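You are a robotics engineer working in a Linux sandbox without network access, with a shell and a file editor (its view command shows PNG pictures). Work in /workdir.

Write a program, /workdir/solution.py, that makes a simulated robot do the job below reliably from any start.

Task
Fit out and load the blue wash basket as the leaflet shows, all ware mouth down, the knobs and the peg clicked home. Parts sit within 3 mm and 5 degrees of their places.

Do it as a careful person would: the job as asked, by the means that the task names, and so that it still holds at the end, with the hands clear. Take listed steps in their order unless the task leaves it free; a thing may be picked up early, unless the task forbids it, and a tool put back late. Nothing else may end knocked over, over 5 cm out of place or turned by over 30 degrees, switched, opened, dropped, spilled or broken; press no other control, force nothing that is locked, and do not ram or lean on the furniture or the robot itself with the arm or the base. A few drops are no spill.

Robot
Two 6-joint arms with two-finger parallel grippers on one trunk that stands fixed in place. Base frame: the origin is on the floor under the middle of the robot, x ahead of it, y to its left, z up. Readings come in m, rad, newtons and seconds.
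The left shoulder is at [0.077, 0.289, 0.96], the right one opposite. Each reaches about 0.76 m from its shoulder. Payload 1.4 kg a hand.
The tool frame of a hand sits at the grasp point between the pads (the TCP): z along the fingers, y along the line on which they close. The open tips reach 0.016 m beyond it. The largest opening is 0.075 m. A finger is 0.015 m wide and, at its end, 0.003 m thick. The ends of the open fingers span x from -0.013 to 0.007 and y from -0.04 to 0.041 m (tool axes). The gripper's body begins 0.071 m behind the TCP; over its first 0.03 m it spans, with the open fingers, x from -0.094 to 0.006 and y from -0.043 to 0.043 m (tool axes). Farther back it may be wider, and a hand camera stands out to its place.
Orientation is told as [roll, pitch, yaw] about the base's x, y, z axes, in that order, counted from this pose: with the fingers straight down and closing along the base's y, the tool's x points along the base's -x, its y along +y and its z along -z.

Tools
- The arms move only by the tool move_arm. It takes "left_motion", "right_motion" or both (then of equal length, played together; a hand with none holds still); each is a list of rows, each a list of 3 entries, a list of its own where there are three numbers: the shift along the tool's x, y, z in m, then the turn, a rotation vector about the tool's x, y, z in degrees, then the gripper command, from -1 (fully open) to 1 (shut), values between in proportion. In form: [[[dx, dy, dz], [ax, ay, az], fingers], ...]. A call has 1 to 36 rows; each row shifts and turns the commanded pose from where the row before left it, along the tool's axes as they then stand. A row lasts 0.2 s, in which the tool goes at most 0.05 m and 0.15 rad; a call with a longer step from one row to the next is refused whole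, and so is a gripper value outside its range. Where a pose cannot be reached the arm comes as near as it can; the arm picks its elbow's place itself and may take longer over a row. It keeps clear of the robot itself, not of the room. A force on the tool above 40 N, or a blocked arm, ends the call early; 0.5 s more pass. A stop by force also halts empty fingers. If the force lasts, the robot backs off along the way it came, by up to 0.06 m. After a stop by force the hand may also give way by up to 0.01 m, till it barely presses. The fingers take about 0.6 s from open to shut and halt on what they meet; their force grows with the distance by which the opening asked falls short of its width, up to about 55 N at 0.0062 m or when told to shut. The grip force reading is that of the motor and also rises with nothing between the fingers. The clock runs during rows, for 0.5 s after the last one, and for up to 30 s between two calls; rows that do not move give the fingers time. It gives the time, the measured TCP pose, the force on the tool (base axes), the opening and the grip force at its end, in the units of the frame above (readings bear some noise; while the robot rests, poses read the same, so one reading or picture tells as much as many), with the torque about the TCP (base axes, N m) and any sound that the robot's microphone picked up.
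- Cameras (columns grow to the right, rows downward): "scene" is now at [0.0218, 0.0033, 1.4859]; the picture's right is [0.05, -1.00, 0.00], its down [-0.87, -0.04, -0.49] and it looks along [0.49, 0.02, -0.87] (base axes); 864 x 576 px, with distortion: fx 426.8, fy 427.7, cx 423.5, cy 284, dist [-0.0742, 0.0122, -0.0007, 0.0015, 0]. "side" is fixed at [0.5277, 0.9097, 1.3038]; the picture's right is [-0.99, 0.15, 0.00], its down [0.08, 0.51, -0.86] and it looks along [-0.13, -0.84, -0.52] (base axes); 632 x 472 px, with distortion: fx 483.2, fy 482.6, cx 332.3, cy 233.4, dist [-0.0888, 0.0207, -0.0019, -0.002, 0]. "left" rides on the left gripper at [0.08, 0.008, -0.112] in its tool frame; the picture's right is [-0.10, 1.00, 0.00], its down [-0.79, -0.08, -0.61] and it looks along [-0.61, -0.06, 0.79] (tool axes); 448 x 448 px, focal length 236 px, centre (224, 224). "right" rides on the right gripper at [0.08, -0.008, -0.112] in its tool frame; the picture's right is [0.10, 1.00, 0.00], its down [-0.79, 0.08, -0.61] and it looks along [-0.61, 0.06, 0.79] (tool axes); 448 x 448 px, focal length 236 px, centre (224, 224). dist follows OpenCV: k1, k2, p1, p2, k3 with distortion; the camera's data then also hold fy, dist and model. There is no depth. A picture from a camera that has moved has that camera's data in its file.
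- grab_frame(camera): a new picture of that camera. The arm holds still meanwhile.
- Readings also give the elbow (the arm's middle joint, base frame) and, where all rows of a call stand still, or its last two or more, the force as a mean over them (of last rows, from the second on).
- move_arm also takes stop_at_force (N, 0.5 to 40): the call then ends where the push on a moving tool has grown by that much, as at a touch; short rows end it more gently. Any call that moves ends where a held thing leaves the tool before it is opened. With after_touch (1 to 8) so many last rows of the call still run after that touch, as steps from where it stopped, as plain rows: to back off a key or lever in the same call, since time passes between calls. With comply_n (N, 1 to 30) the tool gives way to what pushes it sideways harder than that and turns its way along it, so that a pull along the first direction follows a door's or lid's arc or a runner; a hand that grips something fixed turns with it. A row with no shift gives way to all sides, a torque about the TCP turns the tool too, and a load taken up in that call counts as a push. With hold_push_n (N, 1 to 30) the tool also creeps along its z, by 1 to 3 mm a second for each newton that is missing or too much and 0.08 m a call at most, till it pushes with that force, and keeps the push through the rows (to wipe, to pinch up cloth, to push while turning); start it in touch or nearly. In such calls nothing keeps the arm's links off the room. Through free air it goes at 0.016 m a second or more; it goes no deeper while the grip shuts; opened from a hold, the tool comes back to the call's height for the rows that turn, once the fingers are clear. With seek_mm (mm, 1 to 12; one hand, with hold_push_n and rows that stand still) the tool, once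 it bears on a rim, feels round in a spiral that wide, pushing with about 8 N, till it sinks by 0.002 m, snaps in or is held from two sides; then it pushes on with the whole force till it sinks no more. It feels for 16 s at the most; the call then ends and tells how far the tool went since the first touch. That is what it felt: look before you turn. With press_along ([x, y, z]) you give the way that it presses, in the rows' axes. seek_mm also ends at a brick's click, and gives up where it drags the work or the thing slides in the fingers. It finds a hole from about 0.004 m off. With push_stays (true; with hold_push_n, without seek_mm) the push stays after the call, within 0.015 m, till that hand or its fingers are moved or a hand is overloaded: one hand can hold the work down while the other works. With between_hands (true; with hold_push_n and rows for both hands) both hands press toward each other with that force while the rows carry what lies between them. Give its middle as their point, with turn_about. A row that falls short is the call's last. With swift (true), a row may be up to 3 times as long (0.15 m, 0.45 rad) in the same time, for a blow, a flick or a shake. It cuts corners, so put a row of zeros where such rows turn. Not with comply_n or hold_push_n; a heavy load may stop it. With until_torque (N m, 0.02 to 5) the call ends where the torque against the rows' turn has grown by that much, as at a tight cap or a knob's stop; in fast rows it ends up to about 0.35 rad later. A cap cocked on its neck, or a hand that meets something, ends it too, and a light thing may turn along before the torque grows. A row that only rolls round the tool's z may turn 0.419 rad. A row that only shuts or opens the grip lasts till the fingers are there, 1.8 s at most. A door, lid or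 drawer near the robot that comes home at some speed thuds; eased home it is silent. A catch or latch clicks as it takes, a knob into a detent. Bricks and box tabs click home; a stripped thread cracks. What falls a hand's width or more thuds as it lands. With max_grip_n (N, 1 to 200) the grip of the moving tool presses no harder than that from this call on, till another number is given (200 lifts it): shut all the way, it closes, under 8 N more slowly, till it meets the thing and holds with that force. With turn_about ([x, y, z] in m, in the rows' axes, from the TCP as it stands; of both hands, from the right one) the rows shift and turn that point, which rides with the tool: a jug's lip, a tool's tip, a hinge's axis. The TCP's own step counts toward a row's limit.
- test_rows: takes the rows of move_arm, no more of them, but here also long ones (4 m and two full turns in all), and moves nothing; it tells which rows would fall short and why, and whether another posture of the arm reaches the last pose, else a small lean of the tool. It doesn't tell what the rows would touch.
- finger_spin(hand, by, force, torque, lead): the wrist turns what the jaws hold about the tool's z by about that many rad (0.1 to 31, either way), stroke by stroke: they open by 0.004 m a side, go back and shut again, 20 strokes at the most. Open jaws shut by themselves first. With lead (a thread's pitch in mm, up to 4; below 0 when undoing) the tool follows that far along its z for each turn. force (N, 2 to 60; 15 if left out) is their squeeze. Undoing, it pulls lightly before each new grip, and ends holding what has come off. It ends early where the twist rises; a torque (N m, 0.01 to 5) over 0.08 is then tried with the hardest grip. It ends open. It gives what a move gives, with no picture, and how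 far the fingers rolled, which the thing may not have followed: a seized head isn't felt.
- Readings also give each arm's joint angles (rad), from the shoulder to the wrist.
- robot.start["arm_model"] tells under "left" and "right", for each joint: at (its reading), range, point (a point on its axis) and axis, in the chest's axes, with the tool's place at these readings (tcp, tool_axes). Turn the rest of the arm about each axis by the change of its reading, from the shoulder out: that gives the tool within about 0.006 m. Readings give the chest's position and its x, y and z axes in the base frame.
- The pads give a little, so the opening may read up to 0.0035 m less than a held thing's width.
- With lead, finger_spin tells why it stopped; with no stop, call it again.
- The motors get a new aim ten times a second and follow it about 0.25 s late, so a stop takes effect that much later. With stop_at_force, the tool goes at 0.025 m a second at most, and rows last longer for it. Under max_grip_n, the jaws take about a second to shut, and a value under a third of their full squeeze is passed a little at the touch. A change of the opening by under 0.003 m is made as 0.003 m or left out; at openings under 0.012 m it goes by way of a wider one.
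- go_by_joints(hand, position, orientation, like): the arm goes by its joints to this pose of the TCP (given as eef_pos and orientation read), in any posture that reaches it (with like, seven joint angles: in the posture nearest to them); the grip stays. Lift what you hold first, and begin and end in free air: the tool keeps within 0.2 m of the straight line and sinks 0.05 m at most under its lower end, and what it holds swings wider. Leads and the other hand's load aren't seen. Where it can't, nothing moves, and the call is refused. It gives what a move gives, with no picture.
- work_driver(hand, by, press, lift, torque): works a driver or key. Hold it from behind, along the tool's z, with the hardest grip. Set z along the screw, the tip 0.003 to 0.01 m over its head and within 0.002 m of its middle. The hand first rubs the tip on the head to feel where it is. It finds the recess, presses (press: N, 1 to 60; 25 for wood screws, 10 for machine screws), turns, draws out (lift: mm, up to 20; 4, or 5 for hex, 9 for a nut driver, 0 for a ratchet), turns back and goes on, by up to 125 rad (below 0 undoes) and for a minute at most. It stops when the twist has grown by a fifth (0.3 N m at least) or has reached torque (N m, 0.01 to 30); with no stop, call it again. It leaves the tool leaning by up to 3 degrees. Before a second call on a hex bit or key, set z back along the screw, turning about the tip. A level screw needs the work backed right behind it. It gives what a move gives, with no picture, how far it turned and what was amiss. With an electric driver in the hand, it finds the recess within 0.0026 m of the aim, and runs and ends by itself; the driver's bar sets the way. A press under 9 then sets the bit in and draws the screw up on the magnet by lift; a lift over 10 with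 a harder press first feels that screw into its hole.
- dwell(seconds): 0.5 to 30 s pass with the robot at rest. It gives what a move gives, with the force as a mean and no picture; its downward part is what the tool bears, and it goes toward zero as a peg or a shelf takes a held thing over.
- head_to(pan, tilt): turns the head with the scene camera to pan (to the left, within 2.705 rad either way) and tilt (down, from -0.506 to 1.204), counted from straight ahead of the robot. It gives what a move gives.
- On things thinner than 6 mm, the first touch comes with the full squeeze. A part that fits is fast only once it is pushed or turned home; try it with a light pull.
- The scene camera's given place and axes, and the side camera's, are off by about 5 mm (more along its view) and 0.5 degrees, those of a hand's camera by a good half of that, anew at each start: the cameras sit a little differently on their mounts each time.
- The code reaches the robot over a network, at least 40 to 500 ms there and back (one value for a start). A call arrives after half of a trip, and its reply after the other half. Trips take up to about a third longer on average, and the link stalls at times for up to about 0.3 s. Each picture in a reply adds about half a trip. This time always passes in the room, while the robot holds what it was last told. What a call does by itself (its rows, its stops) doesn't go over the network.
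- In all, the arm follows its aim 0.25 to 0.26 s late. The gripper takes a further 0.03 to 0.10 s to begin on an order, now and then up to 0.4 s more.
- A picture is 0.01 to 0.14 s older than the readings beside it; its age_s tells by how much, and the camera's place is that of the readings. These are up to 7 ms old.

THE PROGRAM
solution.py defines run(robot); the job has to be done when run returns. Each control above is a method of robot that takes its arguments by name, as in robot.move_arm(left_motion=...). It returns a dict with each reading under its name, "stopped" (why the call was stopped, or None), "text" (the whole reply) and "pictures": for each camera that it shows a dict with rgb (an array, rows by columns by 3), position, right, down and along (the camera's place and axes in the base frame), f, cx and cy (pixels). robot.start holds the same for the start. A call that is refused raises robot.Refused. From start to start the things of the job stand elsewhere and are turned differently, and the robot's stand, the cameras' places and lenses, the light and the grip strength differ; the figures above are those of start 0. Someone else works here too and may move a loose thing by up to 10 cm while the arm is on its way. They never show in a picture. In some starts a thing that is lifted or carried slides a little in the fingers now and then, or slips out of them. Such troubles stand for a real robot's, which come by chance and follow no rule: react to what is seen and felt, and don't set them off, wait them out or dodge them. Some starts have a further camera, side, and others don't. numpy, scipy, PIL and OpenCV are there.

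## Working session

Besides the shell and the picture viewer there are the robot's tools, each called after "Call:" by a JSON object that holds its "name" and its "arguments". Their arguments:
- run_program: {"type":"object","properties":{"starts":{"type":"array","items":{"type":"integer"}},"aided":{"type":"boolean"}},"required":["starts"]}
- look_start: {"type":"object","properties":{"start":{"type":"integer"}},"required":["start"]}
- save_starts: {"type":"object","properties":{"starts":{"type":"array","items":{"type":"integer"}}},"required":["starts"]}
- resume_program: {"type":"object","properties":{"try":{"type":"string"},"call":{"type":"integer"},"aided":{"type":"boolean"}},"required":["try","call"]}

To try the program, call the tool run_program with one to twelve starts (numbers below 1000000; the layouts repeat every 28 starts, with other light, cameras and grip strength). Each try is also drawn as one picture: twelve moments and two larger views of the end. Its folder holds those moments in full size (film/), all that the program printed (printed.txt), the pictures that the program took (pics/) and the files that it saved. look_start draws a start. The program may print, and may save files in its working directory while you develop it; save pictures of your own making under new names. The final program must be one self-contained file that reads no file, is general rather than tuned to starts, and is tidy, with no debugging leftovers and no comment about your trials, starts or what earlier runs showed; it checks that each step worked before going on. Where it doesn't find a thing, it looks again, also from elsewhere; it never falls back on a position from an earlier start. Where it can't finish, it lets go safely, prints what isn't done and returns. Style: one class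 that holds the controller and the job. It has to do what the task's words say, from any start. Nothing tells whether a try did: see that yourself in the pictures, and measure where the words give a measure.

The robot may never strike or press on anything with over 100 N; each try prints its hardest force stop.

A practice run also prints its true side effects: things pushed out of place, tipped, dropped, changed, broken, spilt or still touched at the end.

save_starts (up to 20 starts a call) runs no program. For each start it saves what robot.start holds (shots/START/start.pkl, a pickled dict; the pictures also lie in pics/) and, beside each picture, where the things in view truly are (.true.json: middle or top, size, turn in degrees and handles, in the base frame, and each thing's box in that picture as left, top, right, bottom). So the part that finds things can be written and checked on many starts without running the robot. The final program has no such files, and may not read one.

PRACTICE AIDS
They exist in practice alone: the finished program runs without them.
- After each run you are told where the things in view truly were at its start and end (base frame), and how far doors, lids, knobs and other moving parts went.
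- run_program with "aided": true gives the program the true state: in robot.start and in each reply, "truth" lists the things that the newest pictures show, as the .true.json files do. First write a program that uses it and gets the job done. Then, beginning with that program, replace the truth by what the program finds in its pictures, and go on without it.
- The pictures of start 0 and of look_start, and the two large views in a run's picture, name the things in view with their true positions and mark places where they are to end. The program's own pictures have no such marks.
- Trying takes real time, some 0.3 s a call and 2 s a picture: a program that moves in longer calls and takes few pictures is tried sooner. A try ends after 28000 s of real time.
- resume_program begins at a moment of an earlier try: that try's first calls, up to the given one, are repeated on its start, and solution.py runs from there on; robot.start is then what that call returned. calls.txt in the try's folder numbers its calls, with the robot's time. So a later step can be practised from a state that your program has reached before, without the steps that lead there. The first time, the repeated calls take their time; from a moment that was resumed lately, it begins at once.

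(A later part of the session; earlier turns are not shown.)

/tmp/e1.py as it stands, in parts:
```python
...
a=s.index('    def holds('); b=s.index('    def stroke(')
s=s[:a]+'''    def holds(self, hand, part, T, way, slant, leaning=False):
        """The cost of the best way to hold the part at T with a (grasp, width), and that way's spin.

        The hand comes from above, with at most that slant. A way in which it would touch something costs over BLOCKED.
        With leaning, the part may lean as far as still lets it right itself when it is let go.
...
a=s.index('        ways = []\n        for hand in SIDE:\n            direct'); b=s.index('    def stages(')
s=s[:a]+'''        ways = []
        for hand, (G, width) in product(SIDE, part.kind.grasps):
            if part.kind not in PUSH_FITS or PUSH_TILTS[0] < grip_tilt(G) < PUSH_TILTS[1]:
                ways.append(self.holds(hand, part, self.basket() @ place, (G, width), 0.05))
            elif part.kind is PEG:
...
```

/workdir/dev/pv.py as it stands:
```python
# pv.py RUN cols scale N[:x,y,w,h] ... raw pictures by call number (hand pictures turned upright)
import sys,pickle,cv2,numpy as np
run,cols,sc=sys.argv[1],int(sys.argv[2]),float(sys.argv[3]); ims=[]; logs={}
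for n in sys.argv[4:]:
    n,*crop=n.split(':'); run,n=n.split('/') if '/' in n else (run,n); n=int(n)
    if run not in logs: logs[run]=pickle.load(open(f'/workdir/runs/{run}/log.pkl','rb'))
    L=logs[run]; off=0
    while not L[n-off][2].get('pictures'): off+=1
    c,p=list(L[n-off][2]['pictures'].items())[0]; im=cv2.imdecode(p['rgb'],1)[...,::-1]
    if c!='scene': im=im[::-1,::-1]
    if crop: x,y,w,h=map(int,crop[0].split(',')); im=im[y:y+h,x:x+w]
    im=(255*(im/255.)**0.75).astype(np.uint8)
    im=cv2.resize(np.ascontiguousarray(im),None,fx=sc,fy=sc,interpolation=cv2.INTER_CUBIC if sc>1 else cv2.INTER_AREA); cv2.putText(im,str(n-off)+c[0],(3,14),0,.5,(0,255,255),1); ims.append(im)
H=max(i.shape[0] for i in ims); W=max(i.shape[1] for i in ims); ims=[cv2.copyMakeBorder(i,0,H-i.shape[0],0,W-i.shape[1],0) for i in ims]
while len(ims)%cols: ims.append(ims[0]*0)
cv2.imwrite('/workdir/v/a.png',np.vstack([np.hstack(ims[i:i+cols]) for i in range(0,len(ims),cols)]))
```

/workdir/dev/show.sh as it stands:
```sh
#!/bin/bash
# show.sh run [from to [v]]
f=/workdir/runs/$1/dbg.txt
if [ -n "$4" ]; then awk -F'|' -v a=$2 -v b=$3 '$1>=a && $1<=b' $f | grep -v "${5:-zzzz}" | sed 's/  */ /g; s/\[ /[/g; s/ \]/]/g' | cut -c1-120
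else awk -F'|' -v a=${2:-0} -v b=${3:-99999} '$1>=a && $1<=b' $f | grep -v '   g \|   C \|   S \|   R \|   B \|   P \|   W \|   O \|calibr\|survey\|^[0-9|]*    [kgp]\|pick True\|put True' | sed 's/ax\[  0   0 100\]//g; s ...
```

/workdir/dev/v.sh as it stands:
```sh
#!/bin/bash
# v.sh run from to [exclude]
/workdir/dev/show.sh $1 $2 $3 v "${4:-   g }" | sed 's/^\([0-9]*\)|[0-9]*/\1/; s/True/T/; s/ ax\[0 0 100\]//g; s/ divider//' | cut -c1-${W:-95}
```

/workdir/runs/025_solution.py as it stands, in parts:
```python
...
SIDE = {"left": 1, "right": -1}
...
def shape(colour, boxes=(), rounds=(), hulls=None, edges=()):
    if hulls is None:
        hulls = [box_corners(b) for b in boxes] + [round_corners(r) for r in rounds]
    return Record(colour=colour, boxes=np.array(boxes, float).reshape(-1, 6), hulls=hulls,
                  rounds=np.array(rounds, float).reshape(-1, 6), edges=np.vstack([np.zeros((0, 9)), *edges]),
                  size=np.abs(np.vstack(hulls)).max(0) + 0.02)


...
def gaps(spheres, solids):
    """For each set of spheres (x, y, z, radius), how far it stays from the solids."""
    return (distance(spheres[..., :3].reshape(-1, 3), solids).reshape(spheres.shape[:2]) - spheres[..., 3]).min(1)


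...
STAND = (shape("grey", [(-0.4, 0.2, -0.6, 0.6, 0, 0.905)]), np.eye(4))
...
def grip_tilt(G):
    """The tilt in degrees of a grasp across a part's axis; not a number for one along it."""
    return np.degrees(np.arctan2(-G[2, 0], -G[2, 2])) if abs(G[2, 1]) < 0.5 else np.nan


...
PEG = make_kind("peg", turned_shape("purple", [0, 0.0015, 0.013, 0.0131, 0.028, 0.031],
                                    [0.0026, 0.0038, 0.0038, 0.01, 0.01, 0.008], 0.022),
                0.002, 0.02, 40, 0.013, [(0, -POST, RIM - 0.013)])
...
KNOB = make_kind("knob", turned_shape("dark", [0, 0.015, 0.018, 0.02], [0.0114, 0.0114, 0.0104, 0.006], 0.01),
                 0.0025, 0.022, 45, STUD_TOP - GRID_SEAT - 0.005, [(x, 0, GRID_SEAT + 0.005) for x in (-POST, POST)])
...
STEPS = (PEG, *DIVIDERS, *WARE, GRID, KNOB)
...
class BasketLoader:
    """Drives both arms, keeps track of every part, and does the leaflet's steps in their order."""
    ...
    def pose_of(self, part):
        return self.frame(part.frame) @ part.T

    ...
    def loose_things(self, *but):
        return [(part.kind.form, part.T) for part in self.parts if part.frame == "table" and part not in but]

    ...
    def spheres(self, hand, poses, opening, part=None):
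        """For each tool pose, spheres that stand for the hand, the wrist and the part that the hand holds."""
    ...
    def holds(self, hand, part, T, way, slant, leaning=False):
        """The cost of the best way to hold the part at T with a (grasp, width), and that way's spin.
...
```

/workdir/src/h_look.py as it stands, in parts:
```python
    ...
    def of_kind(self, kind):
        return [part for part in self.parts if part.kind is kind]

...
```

```bash
cd /workdir; for s in 146 150; do echo == $s; dev/show.sh 025_start$s 0 330 | awk '{print} /STEP peg/{exit}'; done; for s in 140 143 146 150; do echo == $s; dev/show.sh 025_start$s | grep "CHECK\|False\|STOP\|refind" | grep -v "peg" | sed 's/CHECK //; s/True/T/; s/TRUE//' | cut -c1-60; done
```

```text
== 146
13 refind True [466 160 740] -77
36 drag True 7 [435 100 740] -89 goal [431 95 740] 
49 holder 105.724655 [3. 6. 0.]
53 examine peg True [391 -225 758] ax[-14 -99 7] 
53 PLAN peg [391 -225 758] ax[-14 -99 7] right tilt 90 w20 cost 12 -> place [324 99 794]
63 STOP stopped in row 4 (right hand): the held thing left the tool; the commanded pose is now the measured on
63 put False
66 put False
66 set_aside True
70 search peg True ['[441 -208 757] ax[0 0 -100]']
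75 examine peg True [441 -204 755] ax[-3 0 -100] 
75 PLAN None
75 STEP peg False
== 150
31 drag True 21 [400 109 740] -88 goal [400 104 740] 
44 holder 92.39867 [-0. -2. 0.]
48 examine peg True [289 -233 756] ax[-24 -97 6] 
48 PLAN None
48 STEP peg False
== 140
13 refind T [455 98 740] -39
172 lower T [-0. 0.4 1.3]  [0.5 0.5 0.5]
205 lower T [-0.1 -0. 0.7]  [-0.8 -0.5 0.5]
239 upper T [0. -0. 0.1]  [-1.2 0.2 0.5]
276 upper T [0.5 0. 1.5]  [-0.1 -0.1 0.5]
317 sauce pot T [-0.8 0.7 0.1]  [-0.4 1.3 0.5]
363 sauce pot T [1.3 -1.1 0.1]  [1.5 -2. 0.5]
406 sauce pot False [-0.6 -2.1 0.2]  [-0.5 -3.2 0.5]
433 sauce pot T [0.1 1.3 0.2]  [-0.4 -0.2 0.5]
462 tasting cup T [-1.1 0.8 -0.]  [-1.6 2.3 0.5]
490 tasting cup T [-0.8 1.7 -0.]  [-1.6 2.1 0.5]
517 tasting cup T [-0.8 -0.4 0.]  [-0.6 -0.2 0.5]
524 STOP stopped in row 6 (right hand): the held thing left 
527 put False
570 milk pot T [-0.8 0.7 0.2]  [-0.9 1.3 1.]
600 milk pot T [-0.7 1.8 0.2]  [-0.9 2. 1.]
641 milk pot False [0.7 2.3 0.2]  [0.2 1.7 1.]
668 milk pot T [-0.6 0.8 0.2]  [0.1 0.7 1.]
672 tasting cup T [-1.3 1.4 -0.]  [-0.6 2.3 0.5]
676 tasting cup False [-1. 1.9 -0.1]  [-0.6 2. 0.5]
678 tasting cup T [-0.5 -0.2 0.]  [0.4 -0.3 0.5]
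682 milk pot T [-0.6 0.8 0.2]  [0.1 0.7 1.]
686 milk pot T [-0.4 1.9 0.1]  [0.1 2. 1.]
690 sauce pot T [-0.8 0.9 0.]  [0.6 1.3 0.5]
694 sauce pot T [1.3 -1. 0.1]  [2.5 -2. 0.5]
698 sauce pot T [0.1 1.4 0.2]  [0.6 -0.2 0.5]
702 milk pot T [-1.1 0.7 0.2]  [0.1 1.2 1.]
734 tasting cup T [0.3 -1.3 -0.]  [0.3 -1. 0.5]
743 STOP stopped in row 5 (left hand): the held thing left t
746 put False
788 grid T [0.4 0.5 0.3]  [1.4 1. -0.]
830 knob T click  [0.8 0.9 9.]
863 knob T click  [-223.2 0.9 -0.]
== 143
173 lower T [-0.1 0.2 1.]  [-0.5 0.5 0.5]
208 lower T [0. 0. 0.9]  [0.2 0.5 0.5]
250 upper T [-0.3 -0.1 0.4]  [-0.1 1.1 0.5]
285 upper T [0.4 -0. 0.5]  [-0.1 -0.1 0.5]
314 sauce pot T [1. 1.2 0.]  [0.6 1.3 0.5]
340 sauce pot T [-0.4 0.6 0.]  [-1.3 2.1 0.5]
375 sauce pot False [-0. 2.1 0.1]  [-1.2 2.8 0.5]
419 sauce pot T [-0.2 1.2 0.1]  [-1.3 1.8 0.5]
456 tasting cup T [-0.9 -1.1 -0.1]  [-1.7 -0.7 0.5]
489 tasting cup T [-0.2 0.9 0.]  [-0.6 2. 0.5]
522 tasting cup False [-2.1 0.4 -0.]  [-2.5 1.8 0.5]
545 tasting cup T [0.7 0.2 0.]  [0.4 1.7 0.5]
590 milk pot False [1.2 -2. 0.1]  [2. -1.8 1.]
634 milk pot False [-1. -2.3 0.1]  [-1.1 -2.7 1.]
661 milk pot T [-0.8 0.3 0.]  [-1. 0.3 1.]
702 milk pot T [0.3 -0.8 0.1]  [1. -1.1 1.]
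742 milk pot False [3.5 -3. 0.2]  [4.1 -1.4 1.]
781 milk pot T [1.2 -0.8 0.1]  [2.1 -0.4 1.]
785 tasting cup T [-0. 1.4 -0.1]  [-0.6 2. 0.5]
789 tasting cup T [-0.7 -1.2 -0.1]  [-1.7 -0.7 0.5]
791 tasting cup T [0.9 0.2 0.]  [0.4 1.7 0.5]
794 milk pot T [-1. 0.1 0.]  [-1. 0.3 1.]
796 milk pot T [0.3 -0.7 0.]  [1. -1.1 1.]
800 milk pot T [1.8 -0.9 0.2]  [2.1 -0.4 1.]
804 sauce pot T [1. 1.4 0.]  [0.6 1.3 0.5]
806 sauce pot T [-0.2 1. 0.]  [-1.3 2.1 0.5]
810 sauce pot T [-0.2 1.1 0.1]  [-1.3 1.8 0.5]
849 grid T [-0.7 0.6 -0.1]  [-1.6 1.1 -0.]
866 pick False open 35.9 F 0
905 knob T click  [-0.2 -0.1 4.]
934 knob T click  [-223.2 -0.1 -0.]
== 146
13 refind T [466 160 740] -77
63 STOP stopped in row 4 (right hand): the held thing left t
63 put False
66 put False
111 lower T [-0. 0.6 1.9]  [0. 1.5 0.5]
146 lower T [-0.1 0.1 0.9]  [-1. -0.5 0.5]
181 upper T [-0.6 -0.1 0.8]  [-0.5 0. 0.5]
215 upper T [-0.1 -0. 1.2]  [-0.5 1. 0.5]
249 sauce pot False [0.4 2.2 0.2]  [0. 1. 0.5]
284 sauce pot T [-0. 0.7 0.]  [-2. 0. 0.5]
325 sauce pot T [0.2 -0. 0.]  [0. 0. 0.5]
357 sauce pot T [-0.1 0.9 0.]  [-1. 1. 0.5]
402 tasting cup T [0.6 -0.3 -0.1]  [0. 0. 0.5]
429 tasting cup T [-0.2 -1.1 -0.2]  [-1. 0. 0.5]
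469 tasting cup False [2.1 -1.5 -0.1]  [2. 0. 0.5]
509 tasting cup T [0.4 0.7 0.]  [0. 2. 0.5]
537 milk pot T [0.8 0.5 0.1]  [1. 0. 1.]
591 milk pot False [-3.1 4.9 0.2]  [-3. 5. 1.]
623 milk pot T [0.4 -0.4 0.]  [0. 0. 1.]
663 milk pot T [-0.7 1.7 0.2]  [0. 2. 1.]
667 tasting cup T [-0. -1.3 -0.1]  [-1. 0. 0.5]
671 tasting cup T [0.8 -0.3 -0.2]  [0. 0. 0.5]
673 tasting cup T [0.8 0.2 0.]  [0. 2. 0.5]
677 milk pot T [0.9 0.4 0.1]  [1. 0. 1.]
679 milk pot T [-0.3 0.3 0.]  [0. 0. 1.]
683 milk pot T [-0.8 1.7 0.2]  [0. 2. 1.]
685 sauce pot T [-0.6 -0.2 -0.]  [-2. 0. 0.5]
687 sauce pot T [0.6 -0.8 -0.]  [0. 0. 0.5]
691 sauce pot T [-0. 0.8 0.1]  [-1. 1. 0.5]
735 grid T [-0.6 0.3 0.4]  [-1. 1. -0.]
789 knob T click  [-1.5 -1. 12.]
818 STOP stopped in row 5 (right hand): the arm was blocked;
818 Push 36 False [-0.4 0.2 7.3][0.4 -0.3 0.] z112.1 [1.1 1.
831 STOP stopped in row 7 (right hand): the arm was blocked;
831 Push 29 False [0.5 0.4 7.9][0.2 -0.2 0.1] z112.6 [0.6 1.
846 STOP stopped in row 7 (right hand): the arm was blocked;
846 Push 29 False [-0.6 0.5 7.9][0.6 -0.3 0.2] z112.6 [0.8 0
862 STOP stopped in row 7 (right hand): the arm was blocked;
862 Push 29 False [-0.8 -1.2 6.3][-0. -0.1 0.3] z111.2 [-0.1
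874 STOP stopped in row 7 (right hand): the arm was blocked;
874 Push 29 False [-0.7 -0.3 5.][-0.5 -0.2 0.2] z110.0 [0. 0
883 put False
934 knob T click  [-223. 1.9 -0.]
== 150
89 lower T [-0. 0. 1.2]  [-0.5 0.5 0.5]
137 lower T [0. -0.3 0.6]  [0.2 -0.5 0.5]
172 upper T [-0.9 -0.1 1.2]  [-0.2 0.1 0.5]
225 upper T [0.1 0. 1.]  [-0.1 -0.1 0.5]
272 sauce pot False [-1.3 -2.8 0.2]  [-1.5 -3.6 0.5]
297 sauce pot T [0.3 -0.7 0.]  [-0.4 -0.7 0.5]
333 sauce pot T [-0.4 0.8 0.]  [-0.4 0.1 0.5]
341 STOP stopped in row 6 (right hand): the held thing left 
344 put False
394 sauce pot T [-1.1 1.6 0.1]  [-1.3 1.8 0.5]
423 tasting cup T [0.6 0.8 0.]  [0.4 1.3 0.5]
450 tasting cup T [0.3 -0.3 -0.]  [-0.6 1. 0.5]
494 tasting cup T [-1.1 -0.4 0.]  [-0.6 -0.2 0.5]
497 pick False open 60.0 F 0
533 milk pot T [0.9 0.4 0.2]  [1. 0.2 1.]
568 milk pot T [-1.5 1.6 0.2]  [-1.8 2. 1.]
611 milk pot T [0.9 0.2 0.]  [1.1 -0.3 1.]
616 tasting cup T [-0.7 -0.3 -0.2]  [-0.6 -0.2 0.5]
618 tasting cup T [0.7 0.4 0.]  [0.4 1.3 0.5]
620 tasting cup T [0.4 -0.5 0.]  [-0.6 1. 0.5]
624 milk pot T [-1.5 1.7 0.2]  [-1.8 2. 1.]
626 milk pot T [1. 0.1 0.]  [1.1 -0.3 1.]
630 milk pot T [1. 0.5 0.1]  [1. 0.2 1.]
634 sauce pot T [-0.4 0.6 0.1]  [-0.4 0.1 0.5]
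636 sauce pot T [-0.1 -0.9 0.]  [-0.4 -0.7 0.5]
640 sauce pot T [-1.1 1.7 0.1]  [-1.3 1.8 0.5]
678 grid T [0.7 0.4 0.2]  [0.4 1. -0.]
721 knob T click  [-1.2 -0.1 11.]
753 knob T click  [-223.2 -0.1 1.]
```

```bash
cd /workdir && python3 -c "
import cv2
im=cv2.imread('runs/025_start140/film.png'); print(im.shape); h=im.shape[0]
cv2.imwrite('v/a.png', cv2.resize(im[int(h*0.58):],None,fx=.75,fy=.75,interpolation=cv2.INTER_AREA))"; dev/show.sh 025_start140 517 545; dev/show.sh 025_start140 734 770;  dev/show.sh 025_start150 333 370; W=100 dev/v.sh 025_start146 789 885 "   g \| B \| W "
```

```text
(1000, 1280, 3)
517 CHECK tasting cup True [-0.8 -0.4 0.] TRUE [-0.6 -0.2 0.5]
517 STEP tasting cup True
517 PLAN milk pot [524 -342 778] right tilt 10 w44 cost 2 -> place [335 81 778]
524 STOP stopped in row 6 (right hand): the held thing left the tool; the commanded pose is now the measured o
527 put False
533 search milk pot True ['[608 -259 778] ', '[524 -177 778] ', '[523 -339 779] ']
538 examine milk pot True [525 -342 778] 
538 PLAN milk pot [525 -342 778] right tilt 10 w44 cost 2 -> place [335 81 778]
734 CHECK tasting cup True [0.3 -1.3 -0.] TRUE [0.3 -1. 0.5]
734 STEP tasting cup True
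734 STEP milk pot True
734 PLAN grid [571 368 761] left tilt 18 w60 cost 1 -> place [402 18 833]
743 STOP stopped in row 5 (left hand): the held thing left the tool; the commanded pose is now the measured on
746 put False
750 search grid True ['[567 365 759] ']
755 examine grid True [569 370 761] 
755 PLAN grid [569 370 761] left tilt 18 w60 cost 1 -> place [402 18 833]
333 CHECK sauce pot True [-0.4 0.8 0.] TRUE [-0.4 0.1 0.5]
333 PLAN sauce pot [551 -244 779] right tilt 31 w42 cost 3 -> place [468 45 778]
341 STOP stopped in row 6 (right hand): the held thing left the tool; the commanded pose is now the measured o
344 put False
348 search sauce pot True ['[549 -235 779] ']
353 examine sauce pot True [548 -243 779] 
353 PLAN sauce pot [548 -243 779] right tilt 31 w42 cost 3 -> place [468 45 778]
789 CHECK knob T click TRUE [-1.5 -1. 12.]
789 PLAN knob [353 -229 754] ax[-15 -30 94] right tilt 10 w22 cost 4 -> place [436 -11 835] t1
792 P r knob table T 0.67 n46 s-0.5 [0.1 1.5 -0.6][-0.6 -0.3 0.6]
795 pick T open 22.9 F 50
797 P r knob right T 0.86 n37 s-1.1 [0.8 -0.4 -1.5][-1.2 -0.4 0.6]
799 P r knob right T 0.81 n36 s-0.7 [0.4 0.4 -0.7][0.3 -0.4 -0.2]
802 P l knob right T 0.36 n6 s-0.2 [-0.9 -0.7 1.7][0.1 -0.1 0.1]
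802 O T [[-1.4, -0.2, 31.9]]
804 P r knob right T 0.78 n34 s-1.0 [0.1 0.1 -0.5][0.4 -0.4 -0.6]
805 P l knob right T 0.37 n8 s0.0 [-0.6 -0.5 0.8][0.2 -0.3 0.]
805 O T [[-1.0, 0.5, 31.1]]
812 C T 6 [-1.1 -1.6 6.5] yaw 0.1 [-2.1 -1.3 0.6]
813 Push 3 T [-1.2 -0.4 -6.3][-0.1 0.4 0.1] z113.6 [-1.7 -0.1 2.5]
814 P r knob right T 0.79 n35 s-1.1 [0.2 0. -0.3][0.1 -0.7 -0.2]
815 P l knob right T 0.43 n6 s-0.2 [0.6 0.3 0.][0.1 -0.2 -0.]
815 O T [[-1.9, -1.6, 8.8]]
816 Push 22 T [-1.4 -1. 1.8][-0.1 0.1 -0.] z106.5 [-0.1 0.7 24.1]
817 Push 29 T [-2.4 -1.8 -3.3][-0.5 0.6 0.] z101.4 [0.8 0.6 28.7]
818 STOP stopped in row 5 (right hand): the arm was blocked; the commanded pose is now the measured 
818 Push 36 False [-0.4 0.2 7.3][0.4 -0.3 0.] z112.1 [1.1 1. 4.8]
819 Push 3 T [0.1 0.1 0.9][-0.1 0.2 -0.] z113.0 [-1.5 -0.7 2.9]
826 C T 2 [-1.2 -0.6 4.8] yaw -0.0 [-1.3 -1.9 -0.2]
827 Push 3 T [-0.4 -0.7 -6.][-0.5 0.4 -0.1] z112.6 [-2.1 -0.8 4.5]
828 P r knob right T 0.84 n37 s-0.9 [-0.1 -0. -0.4][0.1 -0.5 0.]
829 P l knob right T 0.41 n9 s-0.2 [-0.1 -0.2 0.5][0.2 -0.4 -0.]
829 O T [[-2.2, -1.7, 8.2]]
830 Push 22 T [-0.6 -0.5 2.6][-0.2 0.2 0.] z107.3 [0.7 1.9 29.]
831 STOP stopped in row 7 (right hand): the arm was blocked; the commanded pose is now the measured 
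831 Push 29 False [0.5 0.4 7.9][0.2 -0.2 0.1] z112.6 [0.6 1.1 5.1]
832 Push 3 T [-0. -0. 0.6][0.1 -0.2 0.] z113.3 [0. -1. 4.9]
841 C T 2 [-3.1 -0.8 5.6] yaw 0.2 [-2.6 -1. -0.3]
842 Push 3 T [-0.2 -0.1 -6.][-0.2 0.2 0.] z113.3 [0.8 2.5 7.3]
843 P r knob right T 0.86 n38 s-0.9 [0. -0. -0.3][-0.1 -0.5 -0.2]
844 P l knob right T 0.43 n9 s-0.1 [0.1 -0. 0.4][0.3 -0.4 -0.]
844 O T [[-1.9, -1.6, 8.0]]
845 Push 22 T [-1.3 -0.8 1.3][-0.1 0.2 0.1] z106.1 [0.6 1. 27.6]
846 STOP stopped in row 7 (right hand): the arm was blocked; the commanded pose is now the measured 
846 Push 29 False [-0.6 0.5 7.9][0.6 -0.3 0.2] z112.6 [0.8 0.5 2.6]
847 Push 3 T [0.2 0.1 0.4][0. -0. 0.] z113.0 [-0.6 -0.8 3.2]
852 P r knob right T 0.78 n35 s-1.0 [0. -0. -0.3][0.3 -0.6 0.1]
853 P l knob right T 0.89 n8 s-0.0 [0.3 0.1 0.4][0.4 -0.4 -0.]
853 O T [[0.1, 1.1, 23.5]]
857 C T 3 [-1.5 -0.6 3.4] yaw 0.0 [-0.1 -0.3 1.]
858 Push 3 T [0.6 -0.6 -5.1][-0.3 -0.1 0.1] z112.0 [2.3 1.4 6.6]
859 P r knob right T 0.85 n39 s-0.8 [-0.2 -0.1 -0.4][-0. -0.4 -0.3]
860 P l knob right T 0.42 n12 s-0.0 [-0. -0.1 0.4][0.2 -0.4 -0.1]
860 O T [[-1.6, -1.4, 7.1]]
861 Push 22 T [-0.9 -1.1 0.7][-0.3 0.2 0.1] z105.6 [1.9 1.2 27.7]
862 STOP stopped in row 7 (right hand): the arm was blocked; the commanded pose is now the measured 
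862 Push 29 False [-0.8 -1.2 6.3][-0. -0.1 0.3] z111.2 [-0.1 -0.2 2.8]
863 Push 3 T [1. 0.7 1.2][0.1 -0.2 0.] z112.4 [1.3 0.5 4.7]
870 C T 0 [1.3 -1.7 0.2] yaw 0.2 [3. 0. 0.5]
871 P r knob right T 0.87 n40 s-0.7 [0. -0. -0.2][-0. -0.4 -0.5]
872 P l knob right T 0.40 n10 s0.0 [0.1 0. 0.2][0.2 -0.3 -0.]
872 O T [[-1.4, -1.4, 7.8]]
873 Push 22 T [-1.2 -0.6 0.][-0.7 0.1 0.2] z105.1 [0.5 -0.4 26.1]
874 STOP stopped in row 7 (right hand): the arm was blocked; the commanded pose is now the measured 
874 Push 29 False [-0.7 -0.3 5.][-0.5 -0.2 0.2] z110.0 [0. 0.2 2.9]
875 Push 3 T [0.1 0. 0.5][0.1 -0.1 0.] z110.5 [-1.2 -0.5 2.3]
880 C T 1 [0.7 -0.9 6.8] yaw -0.1 [-0.3 -0.6 -0.6]
881 Push 3 T [-0.3 -0.5 -3.9][-0.3 0.3 -0.2] z116.9 [1. 0.1 6.6]
882 P r knob right T 0.82 n38 s-0.6 [-0. 0.1 -0.1][0.2 -0.3 -0.2]
883 P l knob right T 0.43 n11 s-0.0 [-0.2 -0.2 0.4][0.2 -0.3 -0.1]
883 O T [[-11.5, -6.1, 13.4]]
883 put False
885 P r knob right T 0.89 n40 s-0.5 [0. 0.1 -0.1][0.1 -0.4 0.1]
```

View /workdir/v/a.png

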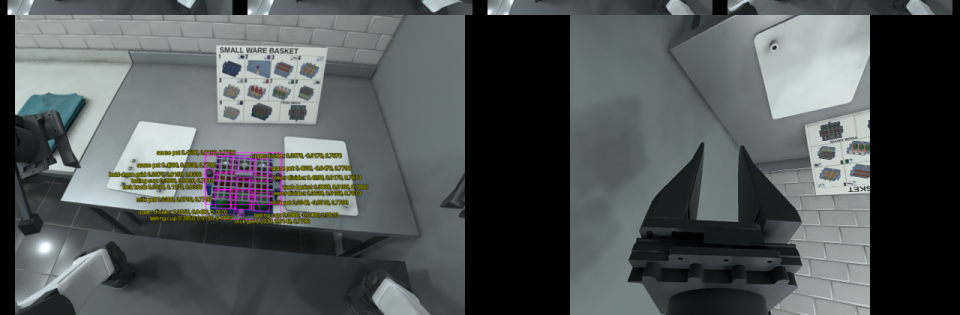

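```bash
cd /workdir && W=110 dev/v.sh 025_start146 53 66 "zzz" | grep -v "sauce\|tasti\|milk"; dev/show.sh 025_start146 883 940; python3 dev/pv.py 025_start146 4 2 56:164,200,120,120 62:164,180,120,120 73:164,210,120,120 75:164,210,120,120 792:164,200,120,120 797:164,180,120,120 814:164,180,120,120 815:164,200,120,120 025_start150/46:164,210,120,120 48:164,210,120,120 46:0,100,448,348 
```

```text
53 examine peg T [391 -225 758] ax[-14 -99 7] 
53 PLAN peg [391 -225 758] ax[-14 -99 7] right tilt 90 w20 cost 12 -> place [324 99 794] t2
56 P r peg table T 0.83 n60 s0.1 [1.1 0.3 -0.9][0.4 0.2 -0.1]
57 g T [-0.2 -1. -0.][0.1 -0.1 -0.2] z50.6 [-0.1 0.3 -0.4]
58 g T [-0.1 -0.9 -0.6][-0. 0.4 -0.1] z28.0 [0.3 -0.2 -0.1]
59 pick T open 19.6 F 40
60 g T [-0.5 0.5 1.1][0.2 0.1 0.2] z78.5 [0.2 -1. -1.7]
61 P r peg right T 0.92 n57 s0.4 [0.2 0.3 -2.7][3.1 -0.3 0.9]
63 STOP stopped in row 4 (right hand): the held thing left the tool; the commanded pose is now the measured on
63 g False [-2.2 -0.6 1.5][-0.2 0.2 0.1] z41.4 [-0.5 1.2 1.3]
63 put False
64 g T [-0.8 0. -0.1][0. -0.1 0.] z91.3 [-0.1 0.1 -0.3]
66 put False
66 set_aside T
883 put False
899 set_aside True
904 examine knob True [494 -216 758] 
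904 PLAN knob [494 -216 758] right tilt -0 w22 cost 3 -> place [448 -5 835]
927 Push 3 True [-1.8 -0.4 -5.8][-0.1 0.5 0.] z112.1 [0.9 -0.2 -0.2]
930 SOUND heard: snap
930 Push 22 True [-1.9 -0.4 -4.7][-0.1 0.7 -0.] z102.2 [1.4 1.2 22.1]
931 Push 3 True [2.6 1. 5.5][0.4 -0.9 0.] z107.7 [-1.2 -1. -0.7]
934 CHECK knob True click TRUE [-223. 1.9 -0.]
934 STEP knob True
```

```bash
cd /workdir && python3 dev/pv.py 025_start146 5 2 56:164,220,110,110 61:169,190,110,110 73:169,220,110,110 75:169,220,110,110 792:169,210,110,110 797:169,180,110,110 814:169,180,110,110 815:169,200,110,110 025_start150/46:169,210,110,110 48:169,210,110,110
```

```text
(no output)
```

View /workdir/v/a.png

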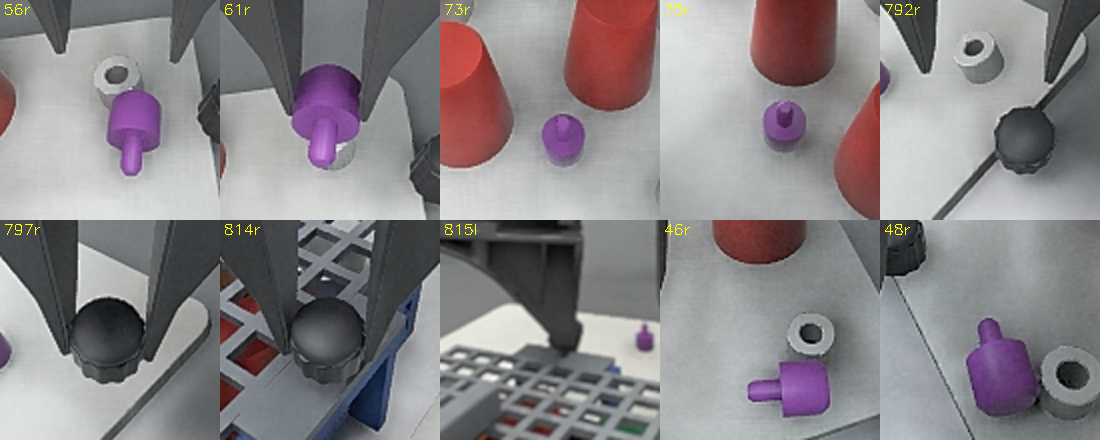

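```bash
cd /workdir && cat > dev/st.py <<'E'
# load(run, call) -> (module namespace, job) from a checkpoint with the current sources
import glob, pickle, io, sys, os
import numpy as np
np.set_printoptions(precision=3, suppress=True, linewidth=160)
M = {}
exec(compile(''.join(open(f).read() for f in sorted(glob.glob('/workdir/src/[a-z]_*.py'))), 'src', 'exec'), M)
M['_say'] = lambda *a: None
globals().update({k: v for k, v in M.items() if not k.startswith('__')})
class _U(pickle.Unpickler):
    def persistent_load(self, p): return STEPS[p[1]] if p[0] == 'k' else STEPS[p[1]].places[p[2]]
def load(run, call):
    n = max(int(f[-8:-4]) for f in glob.glob(f'/workdir/runs/{run}/st*.pkl') if int(f[-8:-4]) <= call)
    j = BasketLoader.__new__(BasketLoader); vars(j).update(_U(open(f'/workdir/runs/{run}/st{n:04d}.pkl', 'rb')).load()); j.numbers = count(1000)
    return j
E
export OMP_NUM_THREADS=1; python3 - <<'E'
import sys; sys.path.insert(0,'dev')
from st import *
j=load('025_start150',48); p=j.of_kind(PEG)[0]; T=j.pose_of(p); print(T[:3,3],T[:3,2], j.fixtures[0][1][:3,3], [k.T[:3,3] for k in j.of_kind(KNOB)])
for hand,(G,w) in product(SIDE,PEG.grasps):
    c,s=j.holds(hand,p,T,(G,w),.35)
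    if c<np.inf:
        tool=T@s@G; sp=j.spheres(hand,[tool],w+PEG.leeway)
        print(hand,round(float(np.nan_to_num(grip_tilt(G),nan=999))),round(w,3),round(c,1),[round(1e3*gaps(sp,[x])[0]) for x in [STAND,j.fixtures[0]]+[(KNOB.form,k.T) for k in j.of_kind(KNOB)]], round(1e3*gaps(sp,j.loose_things(p))[0]))
E
```

```text
[ 0.289 -0.233  0.756] [-0.24  -0.969  0.057] [ 0.307 -0.243  0.74 ] [array([ 0.284, -0.071,  0.758]), array([ 0.286, -0.156,  0.758])]
left 105 0.02 115.4 [2, -5, 45, 45] 45
left 120 0.02 114.2 [37, -7, 45, 41] 25
left 135 0.02 116.3 [44, -7, 27, 29] 13
left 999 0.031 334.1 [-66, 5, 45, 26] 26
right -135 0.02 128.4 [45, -9, 6, -5] -5
right -120 0.02 116.6 [42, -7, 16, -2] -2
right -105 0.02 115.7 [23, -8, 45, 16] 16
right -90 0.02 116.4 [1, -8, 45, 31] 31
right -75 0.02 116.5 [22, -9, 45, 45] 40
right -60 0.02 118.1 [9, -10, 45, 45] 43
right -52 0.02 118.6 [-3, -10, 45, 45] 43
right -46 0.02 121.5 [11, -9, 45, 45] 30
right -40 0.02 122.2 [-2, -9, 45, 45] 32
right -30 0.02 148.2 [-19, -9, 45, 45] 38
right 25 0.02 263.3 [-44, -10, 45, 45] 45
right 31 0.02 244.4 [-43, -8, 45, 45] 45
right 36 0.02 219.8 [-39, -8, 45, 45] 45
right 40 0.02 200.8 [-36, -8, 45, 45] 45
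right 43 0.02 190.5 [-34, -8, 45, 45] 45
right 46 0.02 180.1 [-31, -8, 45, 45] 45
right 52 0.02 159.8 [-25, -8, 45, 45] 44
right 56 0.02 147.5 [-20, -8, 45, 45] 42
right 60 0.02 136.8 [-16, -8, 45, 45] 38
right 64 0.02 125.6 [-10, -8, 45, 45] 35
right 75 0.02 117.8 [10, -9, 45, 45] 27
right 90 0.02 117.2 [3, -8, 45, 45] 36
right 999 0.031 109.3 [10, 0, 45, 32] 2
```

```bash
cd /workdir && W=80 dev/v.sh 024_start124 189 215 | grep "P l knob\|pick"; python3 dev/pv.py 024_start124 4 3 193:179,215,90,90 198:179,195,90,90 200:179,195,90,90 202:179,195,90,90
```

```text
194 P l knob table T 0.94 n43 s0.6 [-2.8 -1.6 1.4][-0.4 -0.9 0.1]
200 pick T open 22.8 F 50
202 P l knob left T 0.88 n31 s0.6 [0. 0. 0.6][-0.4 -1.1 0.]
205 P l knob left T 0.71 n24 s-0.3 [0.3 -0.1 0.1][-0.6 -0.3 -0.1]
```

View /workdir/v/a.png

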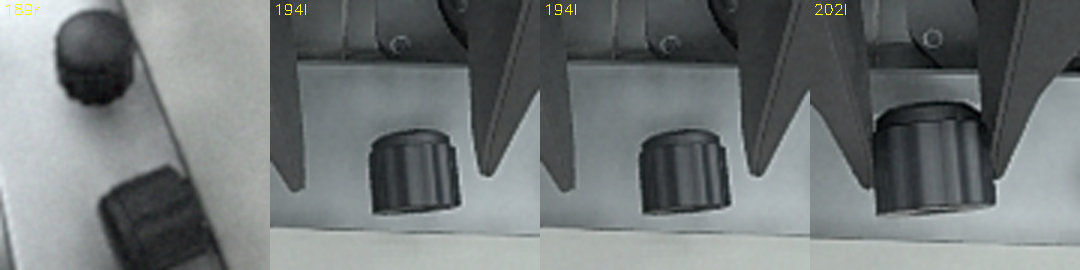

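```bash
cd /workdir && python3 dev/pv.py 024_start124 3 6 202:194,220,60,50 205:194,220,60,50 215:194,220,60,50
```

```text
(no output)
```

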